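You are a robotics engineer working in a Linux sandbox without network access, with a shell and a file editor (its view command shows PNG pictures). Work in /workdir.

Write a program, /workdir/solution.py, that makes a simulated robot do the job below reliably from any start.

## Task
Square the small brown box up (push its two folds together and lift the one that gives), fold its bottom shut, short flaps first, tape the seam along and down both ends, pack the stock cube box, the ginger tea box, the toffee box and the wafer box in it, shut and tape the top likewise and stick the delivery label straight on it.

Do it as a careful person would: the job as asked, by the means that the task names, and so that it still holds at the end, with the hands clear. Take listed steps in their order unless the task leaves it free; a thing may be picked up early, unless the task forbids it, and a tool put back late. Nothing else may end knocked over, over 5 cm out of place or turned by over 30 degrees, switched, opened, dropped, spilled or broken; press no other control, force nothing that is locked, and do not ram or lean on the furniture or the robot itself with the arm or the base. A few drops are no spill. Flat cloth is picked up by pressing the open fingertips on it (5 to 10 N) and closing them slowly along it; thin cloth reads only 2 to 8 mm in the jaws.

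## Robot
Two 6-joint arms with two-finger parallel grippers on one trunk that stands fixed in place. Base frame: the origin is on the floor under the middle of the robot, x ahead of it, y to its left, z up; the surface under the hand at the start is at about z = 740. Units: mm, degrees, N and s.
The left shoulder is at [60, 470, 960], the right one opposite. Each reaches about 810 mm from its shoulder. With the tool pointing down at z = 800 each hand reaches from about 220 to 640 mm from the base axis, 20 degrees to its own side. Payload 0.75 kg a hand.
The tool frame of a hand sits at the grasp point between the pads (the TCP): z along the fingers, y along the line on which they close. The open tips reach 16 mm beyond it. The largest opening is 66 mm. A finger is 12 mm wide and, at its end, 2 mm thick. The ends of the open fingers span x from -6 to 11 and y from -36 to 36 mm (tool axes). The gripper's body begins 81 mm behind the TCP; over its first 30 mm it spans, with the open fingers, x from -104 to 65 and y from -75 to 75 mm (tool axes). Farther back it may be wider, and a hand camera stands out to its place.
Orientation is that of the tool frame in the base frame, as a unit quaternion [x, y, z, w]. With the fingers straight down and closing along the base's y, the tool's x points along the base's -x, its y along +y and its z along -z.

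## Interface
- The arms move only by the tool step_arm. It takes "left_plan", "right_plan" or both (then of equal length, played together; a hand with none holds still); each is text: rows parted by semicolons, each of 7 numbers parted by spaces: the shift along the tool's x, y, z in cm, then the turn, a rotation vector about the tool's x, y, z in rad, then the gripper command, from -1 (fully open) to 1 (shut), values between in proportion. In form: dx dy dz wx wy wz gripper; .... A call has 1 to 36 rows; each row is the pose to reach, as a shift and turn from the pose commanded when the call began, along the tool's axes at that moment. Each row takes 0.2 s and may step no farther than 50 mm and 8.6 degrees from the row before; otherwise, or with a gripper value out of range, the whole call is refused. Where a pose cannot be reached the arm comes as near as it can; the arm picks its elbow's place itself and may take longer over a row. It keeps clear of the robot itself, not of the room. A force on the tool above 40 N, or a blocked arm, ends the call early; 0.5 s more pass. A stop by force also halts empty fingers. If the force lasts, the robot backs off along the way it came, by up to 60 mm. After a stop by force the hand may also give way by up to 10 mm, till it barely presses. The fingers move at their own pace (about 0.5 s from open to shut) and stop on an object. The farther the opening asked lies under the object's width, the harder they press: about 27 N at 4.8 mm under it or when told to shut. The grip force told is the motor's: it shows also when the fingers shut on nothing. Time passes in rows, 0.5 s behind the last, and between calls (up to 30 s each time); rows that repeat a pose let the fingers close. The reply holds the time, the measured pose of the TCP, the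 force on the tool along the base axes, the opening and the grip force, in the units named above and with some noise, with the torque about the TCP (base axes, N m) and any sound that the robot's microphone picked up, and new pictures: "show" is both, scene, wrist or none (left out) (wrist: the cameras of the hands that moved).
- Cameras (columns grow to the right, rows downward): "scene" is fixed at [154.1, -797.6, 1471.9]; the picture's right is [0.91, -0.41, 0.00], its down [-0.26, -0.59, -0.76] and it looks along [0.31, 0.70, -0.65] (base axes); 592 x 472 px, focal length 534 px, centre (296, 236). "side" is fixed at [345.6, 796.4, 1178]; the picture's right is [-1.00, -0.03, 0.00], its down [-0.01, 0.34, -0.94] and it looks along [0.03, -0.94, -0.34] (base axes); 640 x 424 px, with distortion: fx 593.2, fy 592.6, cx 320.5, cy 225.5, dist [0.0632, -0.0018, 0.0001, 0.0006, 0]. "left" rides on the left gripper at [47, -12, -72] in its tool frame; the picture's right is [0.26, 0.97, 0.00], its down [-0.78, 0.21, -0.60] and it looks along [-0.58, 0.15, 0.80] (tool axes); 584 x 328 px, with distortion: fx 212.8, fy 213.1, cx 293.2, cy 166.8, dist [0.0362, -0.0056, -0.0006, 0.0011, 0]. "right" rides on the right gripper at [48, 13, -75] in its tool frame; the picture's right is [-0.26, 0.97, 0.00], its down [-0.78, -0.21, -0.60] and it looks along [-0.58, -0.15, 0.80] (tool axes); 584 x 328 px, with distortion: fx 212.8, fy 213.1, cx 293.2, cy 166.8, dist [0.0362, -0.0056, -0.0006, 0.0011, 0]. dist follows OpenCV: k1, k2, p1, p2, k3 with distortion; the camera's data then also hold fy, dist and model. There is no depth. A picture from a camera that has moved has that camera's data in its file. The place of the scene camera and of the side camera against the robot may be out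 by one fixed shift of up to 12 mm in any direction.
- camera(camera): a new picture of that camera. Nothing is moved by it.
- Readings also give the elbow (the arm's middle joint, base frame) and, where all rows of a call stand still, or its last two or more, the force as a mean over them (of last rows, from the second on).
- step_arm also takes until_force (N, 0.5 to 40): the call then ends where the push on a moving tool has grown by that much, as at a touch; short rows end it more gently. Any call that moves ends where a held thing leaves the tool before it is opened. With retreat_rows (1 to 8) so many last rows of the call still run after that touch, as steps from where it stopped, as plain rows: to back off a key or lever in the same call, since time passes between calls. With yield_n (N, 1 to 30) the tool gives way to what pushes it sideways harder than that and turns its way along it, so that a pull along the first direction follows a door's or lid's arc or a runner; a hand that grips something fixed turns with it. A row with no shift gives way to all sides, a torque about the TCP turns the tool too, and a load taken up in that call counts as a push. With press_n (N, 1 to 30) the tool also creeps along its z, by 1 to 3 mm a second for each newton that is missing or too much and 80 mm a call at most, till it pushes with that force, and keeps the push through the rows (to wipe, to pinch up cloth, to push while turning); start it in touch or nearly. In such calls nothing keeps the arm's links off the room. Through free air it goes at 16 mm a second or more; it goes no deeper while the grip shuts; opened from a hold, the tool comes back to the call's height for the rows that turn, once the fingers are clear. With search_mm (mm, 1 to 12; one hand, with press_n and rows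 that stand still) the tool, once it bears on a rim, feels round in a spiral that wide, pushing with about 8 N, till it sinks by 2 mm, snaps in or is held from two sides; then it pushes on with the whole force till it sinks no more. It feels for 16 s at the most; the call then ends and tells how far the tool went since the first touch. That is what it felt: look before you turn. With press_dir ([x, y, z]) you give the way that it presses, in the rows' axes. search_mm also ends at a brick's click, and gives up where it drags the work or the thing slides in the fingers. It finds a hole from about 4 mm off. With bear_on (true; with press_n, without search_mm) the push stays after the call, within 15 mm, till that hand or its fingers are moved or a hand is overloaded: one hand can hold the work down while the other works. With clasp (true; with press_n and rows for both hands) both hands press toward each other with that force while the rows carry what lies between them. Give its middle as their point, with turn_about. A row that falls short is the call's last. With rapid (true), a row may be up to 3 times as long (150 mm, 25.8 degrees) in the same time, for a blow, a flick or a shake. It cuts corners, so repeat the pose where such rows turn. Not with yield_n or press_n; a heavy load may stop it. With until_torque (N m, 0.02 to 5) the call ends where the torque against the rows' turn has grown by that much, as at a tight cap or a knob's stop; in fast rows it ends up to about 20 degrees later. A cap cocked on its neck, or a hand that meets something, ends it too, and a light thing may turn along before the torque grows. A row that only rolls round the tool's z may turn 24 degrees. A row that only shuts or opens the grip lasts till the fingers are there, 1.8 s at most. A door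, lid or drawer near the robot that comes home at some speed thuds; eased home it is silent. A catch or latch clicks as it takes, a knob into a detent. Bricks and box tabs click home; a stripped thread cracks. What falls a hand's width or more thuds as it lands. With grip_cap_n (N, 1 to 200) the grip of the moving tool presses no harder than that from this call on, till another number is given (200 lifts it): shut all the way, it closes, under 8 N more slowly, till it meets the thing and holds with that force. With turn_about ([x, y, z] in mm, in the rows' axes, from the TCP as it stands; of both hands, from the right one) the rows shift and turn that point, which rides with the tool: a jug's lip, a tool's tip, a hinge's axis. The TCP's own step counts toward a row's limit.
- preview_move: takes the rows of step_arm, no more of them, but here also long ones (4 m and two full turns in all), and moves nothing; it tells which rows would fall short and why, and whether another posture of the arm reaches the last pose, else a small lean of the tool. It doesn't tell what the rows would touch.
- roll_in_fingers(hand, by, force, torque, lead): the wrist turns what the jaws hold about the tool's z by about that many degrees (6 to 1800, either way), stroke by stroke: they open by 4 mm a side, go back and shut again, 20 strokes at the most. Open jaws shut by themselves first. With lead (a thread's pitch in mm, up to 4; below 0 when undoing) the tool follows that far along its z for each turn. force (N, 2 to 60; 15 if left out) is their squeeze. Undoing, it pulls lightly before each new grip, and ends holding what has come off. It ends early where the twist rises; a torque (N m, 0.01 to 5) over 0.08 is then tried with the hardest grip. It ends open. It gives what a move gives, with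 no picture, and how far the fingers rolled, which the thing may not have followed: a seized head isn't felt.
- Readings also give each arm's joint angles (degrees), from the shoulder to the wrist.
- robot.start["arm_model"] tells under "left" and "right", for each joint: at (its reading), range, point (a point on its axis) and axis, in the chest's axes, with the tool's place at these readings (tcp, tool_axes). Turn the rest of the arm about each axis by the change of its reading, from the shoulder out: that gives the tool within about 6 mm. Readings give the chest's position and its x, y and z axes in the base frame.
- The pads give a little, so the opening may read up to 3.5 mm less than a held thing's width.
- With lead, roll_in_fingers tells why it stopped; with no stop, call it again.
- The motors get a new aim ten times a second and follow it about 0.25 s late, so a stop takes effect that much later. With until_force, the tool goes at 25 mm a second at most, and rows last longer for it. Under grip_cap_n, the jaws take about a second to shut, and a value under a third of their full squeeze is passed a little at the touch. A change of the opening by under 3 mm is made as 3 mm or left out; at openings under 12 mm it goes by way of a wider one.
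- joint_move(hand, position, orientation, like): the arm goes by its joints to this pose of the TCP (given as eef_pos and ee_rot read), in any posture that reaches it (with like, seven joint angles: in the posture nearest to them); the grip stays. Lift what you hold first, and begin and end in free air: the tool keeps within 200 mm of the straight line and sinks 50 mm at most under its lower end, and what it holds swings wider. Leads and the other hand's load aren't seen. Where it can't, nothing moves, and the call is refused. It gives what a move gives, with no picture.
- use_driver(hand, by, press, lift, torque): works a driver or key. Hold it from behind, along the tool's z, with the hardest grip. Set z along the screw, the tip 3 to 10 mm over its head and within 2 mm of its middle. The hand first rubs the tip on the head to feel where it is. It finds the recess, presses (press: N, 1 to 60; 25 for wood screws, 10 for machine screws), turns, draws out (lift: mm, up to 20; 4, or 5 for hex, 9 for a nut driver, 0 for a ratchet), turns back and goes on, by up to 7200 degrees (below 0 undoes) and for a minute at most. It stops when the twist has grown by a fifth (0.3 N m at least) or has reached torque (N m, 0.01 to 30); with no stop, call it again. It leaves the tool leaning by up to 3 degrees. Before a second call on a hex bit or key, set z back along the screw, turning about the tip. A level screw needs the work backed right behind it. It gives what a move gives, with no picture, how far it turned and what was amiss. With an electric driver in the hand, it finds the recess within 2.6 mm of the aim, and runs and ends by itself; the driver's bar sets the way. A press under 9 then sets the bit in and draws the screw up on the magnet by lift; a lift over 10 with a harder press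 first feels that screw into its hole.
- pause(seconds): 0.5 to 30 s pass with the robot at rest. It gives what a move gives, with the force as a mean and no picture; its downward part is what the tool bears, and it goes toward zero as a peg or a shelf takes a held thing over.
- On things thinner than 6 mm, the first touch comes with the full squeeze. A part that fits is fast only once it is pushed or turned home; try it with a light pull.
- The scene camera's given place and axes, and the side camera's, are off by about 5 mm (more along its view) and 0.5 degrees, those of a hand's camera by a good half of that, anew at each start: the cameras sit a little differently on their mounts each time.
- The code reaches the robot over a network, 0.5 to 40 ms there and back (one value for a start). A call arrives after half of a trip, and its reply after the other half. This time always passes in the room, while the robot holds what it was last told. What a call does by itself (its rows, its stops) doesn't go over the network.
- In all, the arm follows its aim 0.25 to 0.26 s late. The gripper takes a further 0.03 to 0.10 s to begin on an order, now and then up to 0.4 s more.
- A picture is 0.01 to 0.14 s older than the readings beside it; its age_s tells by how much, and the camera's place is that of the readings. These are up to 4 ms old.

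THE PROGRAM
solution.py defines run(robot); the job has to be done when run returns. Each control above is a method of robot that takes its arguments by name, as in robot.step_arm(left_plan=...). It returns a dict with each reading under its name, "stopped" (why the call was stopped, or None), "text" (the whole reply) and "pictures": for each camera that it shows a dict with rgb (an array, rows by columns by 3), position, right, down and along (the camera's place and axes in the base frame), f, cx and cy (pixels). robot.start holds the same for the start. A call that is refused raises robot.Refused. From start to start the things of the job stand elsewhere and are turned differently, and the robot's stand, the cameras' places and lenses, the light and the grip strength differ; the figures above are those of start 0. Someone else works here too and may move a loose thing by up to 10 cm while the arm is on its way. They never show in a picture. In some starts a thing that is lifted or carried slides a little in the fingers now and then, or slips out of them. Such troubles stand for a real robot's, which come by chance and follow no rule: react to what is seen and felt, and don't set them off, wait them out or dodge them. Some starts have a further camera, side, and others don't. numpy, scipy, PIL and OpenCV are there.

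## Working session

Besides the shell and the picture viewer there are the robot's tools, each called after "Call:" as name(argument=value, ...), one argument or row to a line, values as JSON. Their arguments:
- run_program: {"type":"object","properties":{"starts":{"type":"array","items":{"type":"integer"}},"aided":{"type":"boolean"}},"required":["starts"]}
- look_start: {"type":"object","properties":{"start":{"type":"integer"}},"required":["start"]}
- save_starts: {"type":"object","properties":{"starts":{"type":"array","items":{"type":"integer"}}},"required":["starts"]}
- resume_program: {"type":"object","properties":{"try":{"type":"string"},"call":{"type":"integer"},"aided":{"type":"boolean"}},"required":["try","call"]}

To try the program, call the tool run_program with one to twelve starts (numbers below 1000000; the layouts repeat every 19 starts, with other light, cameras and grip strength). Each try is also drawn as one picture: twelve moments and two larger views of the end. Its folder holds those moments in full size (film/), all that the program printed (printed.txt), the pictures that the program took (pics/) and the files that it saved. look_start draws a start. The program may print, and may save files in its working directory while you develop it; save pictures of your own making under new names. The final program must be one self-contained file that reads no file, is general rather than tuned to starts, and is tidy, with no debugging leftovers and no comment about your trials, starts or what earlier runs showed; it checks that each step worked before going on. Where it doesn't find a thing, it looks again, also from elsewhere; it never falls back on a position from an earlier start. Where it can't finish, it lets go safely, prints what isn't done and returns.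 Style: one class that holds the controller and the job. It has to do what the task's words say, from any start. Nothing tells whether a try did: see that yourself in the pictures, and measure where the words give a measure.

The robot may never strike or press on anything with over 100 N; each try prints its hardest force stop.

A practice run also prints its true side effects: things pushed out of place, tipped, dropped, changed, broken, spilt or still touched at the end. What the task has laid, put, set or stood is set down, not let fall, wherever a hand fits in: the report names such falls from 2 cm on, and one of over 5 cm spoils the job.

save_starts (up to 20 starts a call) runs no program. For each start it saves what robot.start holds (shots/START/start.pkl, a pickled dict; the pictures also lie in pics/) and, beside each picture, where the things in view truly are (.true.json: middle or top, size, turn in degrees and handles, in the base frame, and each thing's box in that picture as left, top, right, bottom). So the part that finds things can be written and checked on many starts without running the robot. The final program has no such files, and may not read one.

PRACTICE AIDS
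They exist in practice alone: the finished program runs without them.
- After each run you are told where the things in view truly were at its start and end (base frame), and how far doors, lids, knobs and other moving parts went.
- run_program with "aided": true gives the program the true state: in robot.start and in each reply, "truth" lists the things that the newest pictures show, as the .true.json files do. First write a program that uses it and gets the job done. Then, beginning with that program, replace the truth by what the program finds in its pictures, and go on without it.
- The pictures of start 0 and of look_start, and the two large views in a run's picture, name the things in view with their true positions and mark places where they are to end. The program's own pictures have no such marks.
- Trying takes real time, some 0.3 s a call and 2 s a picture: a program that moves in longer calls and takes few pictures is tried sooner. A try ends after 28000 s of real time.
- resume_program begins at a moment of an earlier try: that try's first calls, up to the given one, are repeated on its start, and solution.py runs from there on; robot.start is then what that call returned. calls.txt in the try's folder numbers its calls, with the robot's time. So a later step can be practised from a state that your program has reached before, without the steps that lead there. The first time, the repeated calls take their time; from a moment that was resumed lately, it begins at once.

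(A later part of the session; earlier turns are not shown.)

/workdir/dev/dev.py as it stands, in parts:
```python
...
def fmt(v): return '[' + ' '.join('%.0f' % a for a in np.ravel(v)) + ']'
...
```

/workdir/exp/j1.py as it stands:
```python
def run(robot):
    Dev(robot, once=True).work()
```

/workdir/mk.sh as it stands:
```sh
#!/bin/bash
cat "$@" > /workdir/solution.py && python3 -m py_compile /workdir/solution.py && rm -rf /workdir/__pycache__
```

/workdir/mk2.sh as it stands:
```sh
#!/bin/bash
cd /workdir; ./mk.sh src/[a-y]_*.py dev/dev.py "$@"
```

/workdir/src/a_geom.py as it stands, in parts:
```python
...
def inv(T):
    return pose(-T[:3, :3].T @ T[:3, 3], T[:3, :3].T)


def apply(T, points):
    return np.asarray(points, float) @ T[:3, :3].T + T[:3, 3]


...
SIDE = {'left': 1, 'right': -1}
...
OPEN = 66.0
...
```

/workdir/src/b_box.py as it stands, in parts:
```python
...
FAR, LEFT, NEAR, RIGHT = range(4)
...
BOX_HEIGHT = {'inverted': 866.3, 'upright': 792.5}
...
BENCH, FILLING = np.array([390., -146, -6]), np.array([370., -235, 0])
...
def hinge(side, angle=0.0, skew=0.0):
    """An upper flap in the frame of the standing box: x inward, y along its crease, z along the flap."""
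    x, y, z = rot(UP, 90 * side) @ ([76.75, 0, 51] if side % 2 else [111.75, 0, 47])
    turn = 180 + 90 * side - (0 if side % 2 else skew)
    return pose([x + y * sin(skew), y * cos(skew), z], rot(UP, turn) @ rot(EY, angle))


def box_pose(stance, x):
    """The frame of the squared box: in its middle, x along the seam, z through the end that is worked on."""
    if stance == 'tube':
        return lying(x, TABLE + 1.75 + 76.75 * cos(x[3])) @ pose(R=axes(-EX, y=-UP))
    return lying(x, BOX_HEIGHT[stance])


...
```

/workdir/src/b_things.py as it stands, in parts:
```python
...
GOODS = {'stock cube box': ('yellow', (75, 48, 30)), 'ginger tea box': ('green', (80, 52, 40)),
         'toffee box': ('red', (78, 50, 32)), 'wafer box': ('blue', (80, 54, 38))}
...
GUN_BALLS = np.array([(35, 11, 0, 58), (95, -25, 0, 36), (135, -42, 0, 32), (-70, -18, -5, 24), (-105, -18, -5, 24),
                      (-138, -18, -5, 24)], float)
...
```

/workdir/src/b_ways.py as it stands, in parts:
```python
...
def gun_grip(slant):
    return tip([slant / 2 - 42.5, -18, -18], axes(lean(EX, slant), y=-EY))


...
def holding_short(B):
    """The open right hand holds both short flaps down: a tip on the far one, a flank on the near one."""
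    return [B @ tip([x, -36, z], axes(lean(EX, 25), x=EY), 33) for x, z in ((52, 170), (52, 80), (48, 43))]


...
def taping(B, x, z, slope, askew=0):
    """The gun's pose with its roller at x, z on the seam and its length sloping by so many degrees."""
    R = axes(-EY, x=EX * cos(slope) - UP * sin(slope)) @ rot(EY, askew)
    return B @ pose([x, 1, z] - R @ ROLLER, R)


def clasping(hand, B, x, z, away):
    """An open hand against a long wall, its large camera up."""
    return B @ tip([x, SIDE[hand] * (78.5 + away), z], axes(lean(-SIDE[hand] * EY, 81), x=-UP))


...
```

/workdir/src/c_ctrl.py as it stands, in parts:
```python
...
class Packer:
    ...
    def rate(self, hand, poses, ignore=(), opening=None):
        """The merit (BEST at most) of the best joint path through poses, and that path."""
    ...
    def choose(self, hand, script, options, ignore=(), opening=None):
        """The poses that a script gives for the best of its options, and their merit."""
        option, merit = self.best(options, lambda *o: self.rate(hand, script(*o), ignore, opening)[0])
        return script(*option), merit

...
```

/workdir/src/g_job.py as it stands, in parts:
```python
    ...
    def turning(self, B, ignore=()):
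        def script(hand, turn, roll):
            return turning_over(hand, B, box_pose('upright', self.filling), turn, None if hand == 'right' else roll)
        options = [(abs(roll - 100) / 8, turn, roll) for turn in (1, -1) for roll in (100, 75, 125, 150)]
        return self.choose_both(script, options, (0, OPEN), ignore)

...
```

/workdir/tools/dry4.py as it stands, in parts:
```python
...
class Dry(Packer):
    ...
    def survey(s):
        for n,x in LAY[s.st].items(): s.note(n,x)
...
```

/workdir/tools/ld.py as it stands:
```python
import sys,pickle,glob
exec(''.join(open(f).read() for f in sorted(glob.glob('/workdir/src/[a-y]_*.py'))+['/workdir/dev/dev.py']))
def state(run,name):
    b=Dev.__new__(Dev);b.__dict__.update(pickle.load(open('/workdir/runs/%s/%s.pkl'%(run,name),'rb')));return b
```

```bash
cd /workdir
cat > tools/bench.py <<'EOF'
import sys; A=sys.argv[1:]; sys.argv=['x']
exec(open('/workdir/tools/dry4.py').read().split("if __name__")[0])
def merits(b,x,far=152):
    ig=('box',*GOODS);o={}
    for st in BOX_HEIGHT:
        B=box_pose(st,x);m={}
        m['fold']=min(b.choose('right',partial(folding,B,hinge(f),a,f!=RIGHT),[(abs(s)/2,side,s) for side in (1,-1) for s in (0,8,-8,16,-16)],ig,0)[1] for f,a in ((NEAR,0),(FAR,0),(RIGHT,-55)))
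        m['foldL']=b.choose('left',partial(folding_left,B,hinge(LEFT)),[(0,0,0),(5,-10,7),(10,-20,14),(15,-30,20)],ig,OPEN)[1]
        m['short']=b.rate('right',holding_short(B),ig,OPEN)[0]
        w,m['long']=b.choose('left',partial(holding_long,B,hinge(LEFT)),[((t-38)/1.5,s,t) for s in (1,-1) for t in (38,46,54)],ig,OPEN)
        m['aside']=b.choose('left',partial(holding_aside,w[-1],B),[(t/2,t) for t in (0,8,16,24,32)],ig,OPEN)[1]
        def tp(sl,steps):
            g=gun_grip(sl);b.held['right']=np.column_stack([apply(inv(g),GUN_BALLS[:,:3]),GUN_BALLS[:,3]])
            r=b.rate('right',[taping(B,*s)@g for s in steps],(*ig,'tape gun'),22)[0];b.held['right']=np.zeros((0,4));return r
        F=((134,70,far),(130,2,far),(124,70,far));N=((-127,63,24),(-124,20,24),(-124,12,44),(-150,6,56))
        m['far']=tp(12,F);m['near']=tp(12,N)
        for sl in (7,15):m['all%d'%sl]=tp(sl,F+((104,64,98),(-100,62,98),(-127,63,84),(-127,63,56))+N)
        if st=='inverted':
            b.filling=FILLING;w=b.turning(B,GOODS);m['turnL'],m['turnR']=(b.rate(h,w[h],ig,op)[0] for h,op in zip(SIDE,(0,OPEN)))
        else:
            for h in SIDE:m['slide'+h[0]]=max(b.rate(h,[clasping(h,BB,al,24,aw) for BB,aw in ((box_pose(st,FILLING),0),(B,0),(B,30))],ig,OPEN)[0] for al in (0,-30,-55))
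        for k,v in m.items():o.setdefault(k,[]).append(v)
    return o
def job(a):
    b=Dry(a[0]);b.survey();return '%d %s '%(a[0],a[1])+' '.join('%s%s'%(k,fmt(np.maximum(v,-99))) for k,v in merits(b,np.array(a[1],float)).items() if min(v)<18)
if __name__=='__main__':
    import multiprocessing as mp
    with mp.Pool(2) as P:
        for r in P.imap(job,[(s,x) for s in eval(A[0]) for x in eval(A[1])]):print(r,flush=True)
EOF
./mk2.sh exp/j1.py; time python3 tools/bench.py '[9]' '[(x,y,a) for a in (-22,-30,-38) for x in (345,370) for y in (-115,-150)]'
```

```text
9 (345, -115, -22) far[25 -34] near[26 -23] all7[25 -33] all15[17 -35] turnL[13] turnR[13]
9 (345, -150, -22) far[25 -33] near[25 -23] all7[25 -32] all15[-99 -35] turnL[12] turnR[13]
9 (370, -115, -22) fold[17 22] far[20 -54] all7[22 -44] all15[17 -99] turnL[12] turnR[13]
9 (370, -150, -22) far[20 -52] all7[22 -42] all15[17 -99] turnL[5] turnR[13]
9 (345, -115, -30) fold[12 21] far[25 -26] near[26 16] all7[25 -26] all15[18 -27] turnL[-99] turnR[-99] slider[-88]
9 (345, -150, -30) fold[15 25] far[25 -26] near[26 16] all7[25 -26] all15[17 -27] turnL[-99] turnR[-99] slidel[17] slider[-91]
9 (370, -115, -30) fold[7 25] far[25 -30] all7[25 -29] all15[18 -31] turnL[-99] turnR[-99] slidel[17] slider[9]
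9 (370, -150, -30) far[25 -30] all7[25 -29] all15[17 -31] turnL[-99] turnR[-99] slidel[10] slider[9]
9 (345, -115, -38) fold[-2 21] far[25 -24] all7[25 -24] all15[19 -25] turnL[-99] turnR[-99] slidel[10] slider[-99]
9 (345, -150, -38) fold[16 25] far[25 -24] all7[25 -25] all15[19 -25] turnL[-99] turnR[-99] slidel[-99] slider[-99]
9 (370, -115, -38) fold[-99 17] far[25 -24] all7[25 -24] all15[19 -25] turnL[-99] turnR[-99] slidel[-99] slider[-99]
9 (370, -150, -38) fold[13 23] far[25 -24] all7[25 -25] all15[19 -25] turnL[-99] turnR[-99] slidel[-99] slider[-99]
real	0m2.946s
user	0m4.490s
sys	0m0.100s
```

```bash
cd /workdir && ls && wc -l src/*.py dev/*.py exp/j1.py tools/*.py
```

```text
dev
exp
lg
lt
mk.sh
mk2.sh
pics
runs
shots
solution.py
src
src_old
start0
tools
view
   205 src/a_geom.py
    43 src/b_box.py
    97 src/b_see.py
    85 src/b_things.py
   167 src/b_ways.py
   291 src/c_ctrl.py
   114 src/d_look.py
   128 src/e_find.py
   102 src/f_carry.py
   392 src/g_job.py
     4 src/z_run.py
    58 dev/base0.py
   147 dev/base1.py
   123 dev/dev.py
   123 dev/dev_old.py
    80 dev/lib0.py
     2 exp/j1.py
    29 tools/bench.py
    10 tools/crop.py
    21 tools/dry.py
    24 tools/dry2.py
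     7 tools/dry3.py
    73 tools/dry4.py
     9 tools/ed.py
    31 tools/fitarm.py
    26 tools/fitarm2.py
    27 tools/fitkp.py
     9 tools/full.py
    17 tools/grip.py
    14 tools/gunmap.py
    20 tools/gunv.py
    21 tools/lay.py
    24 tools/layouts.py
     4 tools/ld.py
    14 tools/mont.py
    28 tools/off.py
    16 tools/ov.py
     5 tools/pk.py
    17 tools/plot.py
    74 tools/pnp.py
    27 tools/sag.py
    20 tools/sag2.py
    19 tools/sag3.py
     4 tools/sub.py
    19 tools/t_cal.py
    19 tools/t_kin.py
    13 tools/t_rep.py
  2802 total
```

```bash
cd /workdir && cat src/a_geom.py src/b_box.py src/b_ways.py
```

```text
"""Squares a flat carton, tapes its bottom, packs four small boxes, tapes its top and labels it.

Lengths are in mm, angles in degrees (joint angles in radians), poses are 4 x 4 matrices.
"""
import itertools
import math
import re
from functools import partial

import cv2
import numpy as np
from scipy.ndimage import map_coordinates
from scipy.spatial.transform import Rotation

EX, EY, UP = np.eye(3)
TABLE = 740.0


# ------------------------------------------------------------------ geometry

def unit(v):
    return np.asarray(v, float) / np.linalg.norm(v, axis=-1, keepdims=True)


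def sin(deg):
    return np.sin(np.radians(deg))


def cos(deg):
    return np.cos(np.radians(deg))


def heading(v):
    return math.degrees(math.atan2(v[1], v[0]))


def wrap(deg, period=360):
    return (deg + period / 2) % period - period / 2


def rot(axis, deg):
    return cv2.Rodrigues(unit(axis) * math.radians(deg))[0]


def rotvec(R):
    return Rotation.from_matrix(R).as_rotvec()


def pose(p=(0, 0, 0), R=np.eye(3)):
    T = np.eye(4)
    T[:3, :3], T[:3, 3] = R, p
    return T


def inv(T):
    return pose(-T[:3, :3].T @ T[:3, 3], T[:3, :3].T)


def apply(T, points):
    return np.asarray(points, float) @ T[:3, :3].T + T[:3, 3]


def axes(z, x=None, y=None):
    """The rotation with this z axis whose x (or y) axis lies nearest to the one given."""
    z = unit(z)
    y = unit(np.cross(z, np.cross(y, z) if x is None else x))
    return np.column_stack([np.cross(y, z), y, z])


def shifted(T, d):
    return pose(T[:3, 3] + d, T[:3, :3])


def back(T, mm):
    return shifted(T, -mm * T[:3, 2])


def about(point, axis, deg):
    return pose(point, rot(axis, deg)) @ pose(-np.asarray(point, float))


def between(A, B, share):
    turn = cv2.Rodrigues(share * rotvec(A[:3, :3].T @ B[:3, :3]))[0]
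    return pose(A[:3, 3] + share * (B[:3, 3] - A[:3, 3]), A[:3, :3] @ turn)


def apart(A, B):
    """Distance and angle between two poses."""
    c = (np.sum(A[:3, :3] * B[:3, :3]) - 1) / 2
    return np.linalg.norm(A[:3, 3] - B[:3, 3]), math.degrees(math.acos(max(-1, min(1, c))))


def lean(toward, deg):
    """Straight down, then leant so as to point toward a level direction."""
    return unit(toward) * sin(deg) - UP * cos(deg)


def tip(point, R, y=0):
    """The tool pose that has the end of its fingers, or of the one that stands at y, at this point."""
    return pose(point, R) @ pose([-2.5, -y, -16])


def lying(x, z=TABLE):
    """The pose for x, y and a heading."""
    return pose([x[0], x[1], z], rot(UP, x[2]))


def block(T, low, high):
    """A solid block, as its middle pose and half sizes."""
    return T @ pose(np.add(low, high) / 2), np.abs(np.subtract(high, low)) / 2


def corners(solid):
    return apply(solid[0], np.array(list(itertools.product((-1, 1), repeat=3))) * solid[1])


def block_distance(points, solid):
    d = np.abs(apply(inv(solid[0]), points)) - solid[1]
    return np.linalg.norm(np.maximum(d, 0), axis=-1) + np.minimum(d.max(-1), 0)


def gap(solid, others):
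    """The least distance from a block to some others."""
    grid = np.array(list(itertools.product(np.linspace(-1, 1, 9), np.linspace(-1, 1, 7), (-1, 0, 1))))
    return min((block_distance(apply(solid[0], grid * solid[1]), other).min() for other in others), default=999)


# ------------------------------------------------------------------ the arms

SIDE = {'left': 1, 'right': -1}
OTHER = {'left': 'right', 'right': 'left'}
JOINT_LOW = np.radians([-172, -100, 6, -172, -102, -172])
JOINT_HIGH = np.radians([172, 67, 172, 172, 122, 172])
JOINT_AXIS = (2, 1, 1, 0, 1, 0)
JOINT_SIGN = {h: np.array([-s, 1, 1, -s, 1, -s]) for h, s in SIDE.items()}
SHOULDER = {h: np.array([60, 470 * s, 960.0]) for h, s in SIDE.items()}
LINKS = np.array([[0, 0, 0], [59.55, 0, 300], [200, 0, 0], [100, 0, 0], [199.74, 0, 0], [0, 0, 0]])
FLANGE = np.array([[0, 0, 1.0], [0, 1, 0], [-1, 0, 0]])
DOWN = axes(-UP, y=EY)
OPEN = 66.0
FINGER = np.array([(1 + x * half, y, z) for half, thick, z in ((5, 2, 16), (17, 26, -38), (20, 46, -66))
                   for x in (1, -1) for y in (0, thick)], float)
MOUNT = {'left': pose([46.8, -13.8, -75.4], axes([-.577, .154, .802], x=[.259, .966, 0])),
         'right': pose([49.6, 12.9, -75.4], axes([-.577, -.154, .802], x=[-.259, .966, 0]))}


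def chain(hand, q):
    """For joint angles (..., 6): a point on and the direction of each axis, and the tool's rotation."""
    q = np.asarray(q) * JOINT_SIGN[hand] - [0, 0, math.pi / 2, 0, 0, 0]
    R = np.broadcast_to(np.eye(3), q.shape[:-1] + (3, 3)).copy()
    p = np.broadcast_to(SHOULDER[hand], q.shape[:-1] + (3,))
    points, directions = [], []
    for j, axis in enumerate(JOINT_AXIS):
        points.append(p)
        directions.append(R[..., axis] * JOINT_SIGN[hand][j])
        a, b, c, s = (axis + 1) % 3, (axis + 2) % 3, np.cos(q[..., j, None]), np.sin(q[..., j, None])
        R[..., a], R[..., b] = c * R[..., a] + s * R[..., b], c * R[..., b] - s * R[..., a]
        p = p + R @ LINKS[j]
    return np.stack(points, -2), np.stack(directions, -2), R @ FLANGE


def forward(hand, q):
    points, _, R = chain(hand, q)
    return pose(points[5], R)


def inverse(hand, T):
    """Both elbow-up postures that put the tool at T, joint ends disregarded."""
    R = T[:3, :3] @ FLANGE.T
    wrist = T[:3, 3] - LINKS[4, 0] * R[:, 0] - SHOULDER[hand]
    upper, fore, span = np.linalg.norm(LINKS[1]), 300.0, np.linalg.norm(wrist)
    if not 20 < span < upper + fore - 1e-6:
        return []
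    crank = math.atan2(LINKS[1, 0], LINKS[1, 2])
    q0 = math.atan2(wrist[1], wrist[0])
    q1 = math.acos(wrist[2] / span) - crank - math.acos((upper ** 2 + span ** 2 - fore ** 2) / (2 * upper * span))
    q2 = math.pi + crank - math.acos((upper ** 2 + fore ** 2 - span ** 2) / (2 * upper * fore))
    M = (rot(UP, math.degrees(q0)) @ rot(EY, math.degrees(q1 + q2) - 90)).T @ R
    return [JOINT_SIGN[hand] * [q0, q1, q2, math.atan2(s * M[1, 0], -s * M[2, 0]),
                                s * math.acos(max(-1, min(1, M[0, 0]))), math.atan2(s * M[0, 1], s * M[0, 2])]
            for s in (1, -1)]


def lag(hand, q, way, load):
    """How far the soft joints rest from their aim: sag under weight, and friction against their last way."""
    points, directions, R = chain(hand, q)
    torque = np.zeros(6)
    for joints, at, weight in ((2, points[2], 10), (3, points[4], 5), (6, points[5] + R @ [-17, 0, -100], 8.4),
                               (6, points[5] + R @ load[:3], load[3])):
        torque[:joints] -= weight * np.sum(directions * np.cross(at - points, UP), 1)[:joints] / 1000
    sag = torque * [0, .15, .09, .45, .3, 0] + [0, .3, 0, 0, 0, 0]
    rub = np.array([.15, .52 + .055 * torque[1], .38, .13, .17, .13])
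    return np.radians(sag - way * rub)


def hand_balls(hand, opening):
    """Balls (x, y, z, radius in the tool frame) that cover the fingers, the gripper and its cameras."""
    finger = [(0, 2, 12, 4), (0, 4, 0, 8), (-7, 7, -15, 9), (7, 7, -15, 9), (-13, 11, -33, 12), (13, 11, -33, 12),
              (-12, 14, -55, 15), (12, 14, -55, 15), (0, 16, -72, 20)]
    balls = [(x, s * (opening / 2 + y), z, r) for x, y, z, r in finger for s in (1, -1)]
    balls += [(x, y, -92, 19) for x in (-12, 12) for y in (-58, -30, 0, 30, 58)]
    balls += [(53, -13 * SIDE[hand], -72, 14), (50, -13 * SIDE[hand], -90, 14), (-85, 0, -120, 30),
              (-45, 0, -115, 22), (0, 0, -125, 33), (0, 0, -160, 30), (0, 0, -200, 35)]
    return np.array(balls, float)


# ------------------------------------------------------------------ the box

FAR, LEFT, NEAR, RIGHT = range(4)
OVER = pose(R=rot(EY, 180))
BOX_HEIGHT = {'inverted': 866.3, 'upright': 792.5}
TOP = 53.5
BENCH, FILLING = np.array([390., -146, -6]), np.array([370., -235, 0])
CREEP = np.array([0, -10, -5])      # how the light, empty box shifts while its short flaps pull it square


def hinge(side, angle=0.0, skew=0.0):
    """An upper flap in the frame of the standing box: x inward, y along its crease, z along the flap."""
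    x, y, z = rot(UP, 90 * side) @ ([76.75, 0, 51] if side % 2 else [111.75, 0, 47])
    turn = 180 + 90 * side - (0 if side % 2 else skew)
    return pose([x + y * sin(skew), y * cos(skew), z], rot(UP, turn) @ rot(EY, angle))


def box_pose(stance, x):
    """The frame of the squared box: in its middle, x along the seam, z through the end that is worked on."""
    if stance == 'tube':
        return lying(x, TABLE + 1.75 + 76.75 * cos(x[3])) @ pose(R=axes(-EX, y=-UP))
    return lying(x, BOX_HEIGHT[stance])


def box_solids(stance, x):
    """Walls and flaps of the squared box. x: its place and heading, its skew, and how far its flaps are folded."""
    B, solids = box_pose(stance, x), []
    for side in range(4):
        half = 110 if side % 2 else 74
        wall = B @ hinge(side, 0, x[3])
        below = (51 if side % 2 else 47) * 2 + (3 if stance == 'upright' else 76)
        solids.append(block(wall, [-1.75, -half - 1, -below], [1.75, half + 1, 0]))
        solids.append(block(wall @ pose(R=rot(EY, x[4 + side])), [-1.75, -half, 0], [1.75, half, 76]))
    return solids


def with_flaps(x, angles):
    return np.r_[x[:4], [angles.get(flap, x[4 + flap]) for flap in range(4)]]


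def footprint(x, margin=0):
    return block(lying(x), [-114 - margin, -79 - margin, 0], [114 + margin, 79 + margin, 60])

# ------------------------------------------------------------------ how the hands do each thing

def descent(T):
    return [shifted(T, 110 * UP), shifted(T, 42 * UP), T]


def goods_grip(half, pitch, roll, side):
    """A grip across one of the goods, in its frame. If it is rolled, the lower fingertip nudges it first."""
    R = rot(EX, roll) @ axes(lean(side * EX, pitch), x=side * EX)
    return tip([-side * np.clip(pitch, -9, 9), 8 * sin(roll), max(half[2] - 18, 33 * abs(sin(roll)) + 2 - half[2])], R)


def goods_picking(solid, *grip):
    T = solid[0] @ goods_grip(solid[1], *grip)
    above = shifted(back(T, 80), 30 * UP)
    return [above, back(T, 42), T, shifted(T, 25 * UP), above]


def gun_grip(slant):
    return tip([slant / 2 - 42.5, -18, -18], axes(lean(EX, slant), y=-EY))


def gun_picking(x, slant, aside):
    """The gun is gripped, then raised while its roller rests: lifted level, it would tip between the jaws."""
    G, grip = lying(x, GUN_HEIGHT), gun_grip(slant)
    way = [G @ pose([-a * cos(aside), 0, 0]) @ about([148, -57, -29], rot(UP, -aside) @ EY, a) @ grip for a in (12, 25, 38, 50)]
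    return descent(G @ grip) + way + [shifted(way[-1], 45 * UP)]


def dragging(start, end, turn):
    """The open right hand presses on the flat carton and draws it over the table."""
    return [lying(x) @ tip([15, 0, z], rot(UP, turn) @ DOWN) for x, z in ((start, 55), (start, 3), (end, 3), (end, 55))]


def squaring_stop(x, y, slant, side):
    """The shut left hand at the flat carton's left fold: above, down on the table, following the rising wall, off."""
    F = lying(x) @ pose([-185, 0, 0])
    steps = [(-14, 55, slant), (-12, -2, slant), (-5, 8, slant), (26, 14, 36), (45, 27, 43), (14, 32, 43), (-75, 125, 43)]
    return [F @ tip([u, y, z], axes(lean(EX, a), x=side * EY)) for u, z, a in steps]


def squaring_lift(x, y, side):
    """The open right hand: one pad pushes the right fold and lifts it, then both tips bend the tube past square."""
    def arc(angle, pivot, radius, height=0.0):
        return pivot + radius * cos(angle), height + (radius - height) * sin(angle)
    steps = [(383, 70), (383, 3), (356, 3.5), *[arc(a, 207, 150, 3.5) for a in (6, 12, 20, 30)],
             arc(45, 211, 150, 3.5), arc(60, 211, 150, 3.5), arc(75, 242, 148), arc(90, 268, 146), arc(90, 270, 142),
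             arc(105, 272, 139), arc(120, 274, 140), arc(135, 276, 142),
             *[arc(a, 275, 152) for a in (125, 113, 101, 90)], (300, 160), (320, 215)]
    F = lying(x) @ pose([-191, 0, 0])
    return [F @ tip([u, y, z], axes(lean(-EX, 6), y=side * EX), 33 * side) for u, z in steps]


def squared(x):
    """The tube that squaring makes of a flat carton."""
    return np.r_[apply(lying(x), [4, 0, 0])[:2], x[2] + 90, 13, np.zeros(4)]


def standing_up(x, B, along, slant, side):
    """A pinch on the upper one of the tube's bottom flaps, and the way that stands the tube at B by it."""
    L, flap = box_pose('tube', x), hinge(RIGHT, 0, x[3]) @ pose([0, along, 30])
    lifting, hanging = (flap @ pose(R=rot(EY, a)) @ tip([0, 0, 0], axes(lean(-EY, slant), y=side * EX)) for a in (-18, 0))
    way = [(L, 880, 0), (between(L, B, .4), 935, .5), (B, 925, 1), (B, B[2, 3], 1)]
    way = [pose([*T[:2, 3], z], T[:3, :3]) @ between(lifting, hanging, share) for T, z, share in way]
    return [back(L @ lifting, 65), L @ lifting, *way, back(way[-1], 80)]


def folding(B, crease, along, short, side, slant):
    """The shut hand folds a flap by bearing on its edge with the fingers' flank; a short one far past level."""
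    steps = [(a, 36, sink, 77) for a, sink in ((-3, -40), (-3, -4), (3, 8), (15, 8), (30, 6), (45, 5), (60, 4))]
    steps += [(76, 18, 3, 76)] + ([(92, 5, 2, 72), (112, 5, 2, 68), (130, 5, 2, 66)] if short else [(91, -15, 8, 74)])
    poses = []
    for angle, tilt, sink, radius in steps:
        point = rot(EY, angle) @ [0, along, radius] - rot(EY, max(angle, tilt + 23)) @ [4.5, 0, 22] - sink * UP
        poses.append(B @ crease @ tip(point, rot(EY, tilt) @ axes(lean(EY, slant), y=side * EX)))
    return poses


def folding_left(B, crease, along, turn):
    """The open left hand, nearly level, folds the left flap by its edge and draws back."""
    steps = [(-4, 4, -35), (-4, 4, -4), (0, 5, 8), (15, 11, 9), (30, 16, 7), (45, 19, 6), (60, 23, 5), (76, 27, 4),
             (92, 31, 4), (76, 27, 4), (60, 23, 5), (50, 20, -20), (25, 30, -55)]
    return [B @ crease @ pose(rot(EY, a) @ [0, along, 76] - sink * UP, rot(UP, turn) @ axes(lean(EX, 90 - pitch), x=UP))
            @ pose([13.5, 0, 6]) for a, pitch, sink in steps]


def holding_short(B):
    """The open right hand holds both short flaps down: a tip on the far one, a flank on the near one."""
    return [B @ tip([x, -36, z], axes(lean(EX, 25), x=EY), 33) for x, z in ((52, 170), (52, 80), (48, 43))]


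def holding_long(B, crease, side, turn):
    """The open left hand closes the left flap and ends with a fingertip on each long flap."""
    R = rot(UP, turn) @ axes(lean(-EY, 48), y=side * EX)
    return [B @ tip(apply(crease, rot(EY, a) @ [-3, 5, 56]) + z * UP, R, 33 * side)
            for a, z in ((36, 45), (36, 2), (60, -2), (75, -5), (90, -22))]


def holding_aside(start, B, turn):
    """The left hand leaves the seam to the gun and holds the box beside it."""
    R = rot(UP, turn) @ axes(lean(-EY, 55), y=np.sign(start[:3, 1] @ B[:3, 0]) * EX)
    return [start, shifted(start, 50 * UP)] + [B @ tip([40 - turn, 56, TOP + z], R) for z in (25, -22)]


def taping(B, x, z, slope, askew=0):
    """The gun's pose with its roller at x, z on the seam and its length sloping by so many degrees."""
    R = axes(-EY, x=EX * cos(slope) - UP * sin(slope)) @ rot(EY, askew)
    return B @ pose([x, 1, z] - R @ ROLLER, R)


def clasping(hand, B, x, z, away):
    """An open hand against a long wall, its large camera up."""
    return B @ tip([x, SIDE[hand] * (78.5 + away), z], axes(lean(-SIDE[hand] * EY, 81), x=-UP))


def turning_over(hand, B, E, turn, roll):
    """One hand's part in turning the box over from B to E. It holds with spread fingers, or shut as a pivot."""
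    def at(F, angle, away):
        point, inward = [0, SIDE[hand] * (78.5 + away), -22], -SIDE[hand] * EY
        R = axes(lean(inward, 90 - 9 * cos(angle)), x=UP) if roll is None else \
            rot(EY, -turn * angle) @ axes(lean(inward, 82), x=rot(EY, turn * (angle - roll)) @ -UP)
        return F @ pose(R=rot(EY, turn * angle)) @ tip(point, R)
    high = [pose([*between(B, E, .5)[:2, 3], 942], between(B, E, k / 12)[:3, :3]) for k in range(13)]
    return [at(B, 0, away) for away in (40, 8, -6.5)] + [at(F, 15 * k, -6.5) for k, F in enumerate(high)] \
        + [at(shifted(E, z * UP), 180, away) for z, away in ((20, -6.5), (0, -6.5), (0, 12), (25, 45))]


def spreading(hand, B):
    """An open hand hooks over a long flap and bends it outward."""
    inward = -SIDE[hand] * EY
    return [B @ tip(apply(hinge(2 - SIDE[hand], a), [0, 0, 77]) + 14 * lean(inward, 68) + 6 * lean(inward, 158) + z * UP,
                    axes(lean(inward, 50), x=-UP))
            for a, z in ((0, 40), (0, 4), (-3, -6), (-20, -6), (-40, -4), (-58, -3), (-35, 5), (-20, 50))]


def raising(hand, B, start):
    """An open hand pushes a long flap that leans outward by start nearly upright: farther, it would bar the short ones."""
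    return [B @ tip(apply(hinge(2 - SIDE[hand], a), [-away, 0, 55]), axes(lean(-SIDE[hand] * EY, 70), x=-UP))
            for a, away in ((start - 5, 30), (start, 4), (-8, 4), (9, 4), (-12, 35))]


def packing(B, half, column, row, tilt):
    """The pose of one of the goods as it touches the box's floor, tipped on its inner edge."""
    edge = pose([52.5 * column, row * (68 - 2 * half[1]), -45], rot(EX, row * tilt))
    return B @ edge @ pose([0, row * half[1], half[2]])


def label_grip(turn, side):
    """The pinch on the label's free end, in the label's frame."""
    return tip([-43, 0, 0], rot(UP, turn) @ axes(lean(EX, 72), y=side * UP))


def peeling(L, grip):
    return [L @ shifted(grip, d) for d in ([-45, 0, 2], [0, 0, 0], [-15, 0, 12], [-50, 0, 30], [-110, 0, 70], [-110, 0, 120])]


def laying(L, grip):
    """The drooping label is drawn backward onto its place; then the open fingers rise and leave it."""
    def at(x, z, pitch):
        return L @ pose([x, 0, z]) @ about([-43, 0, 0], EY, pitch) @ grip
    return [at(16, 95, 12), at(10, 45, 16), at(0, 9, 24), at(0, 13, 24), back(at(0, 13, 24), 22),
            shifted(back(at(0, 13, 24), 100), 100 * EY)]


def dabbing(L, spots, side):
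    return [L @ tip([x, 0, z], axes(lean(-EX, 15), y=side * EY)) for x in spots for z in (28, -6, 28)][:-1]
```

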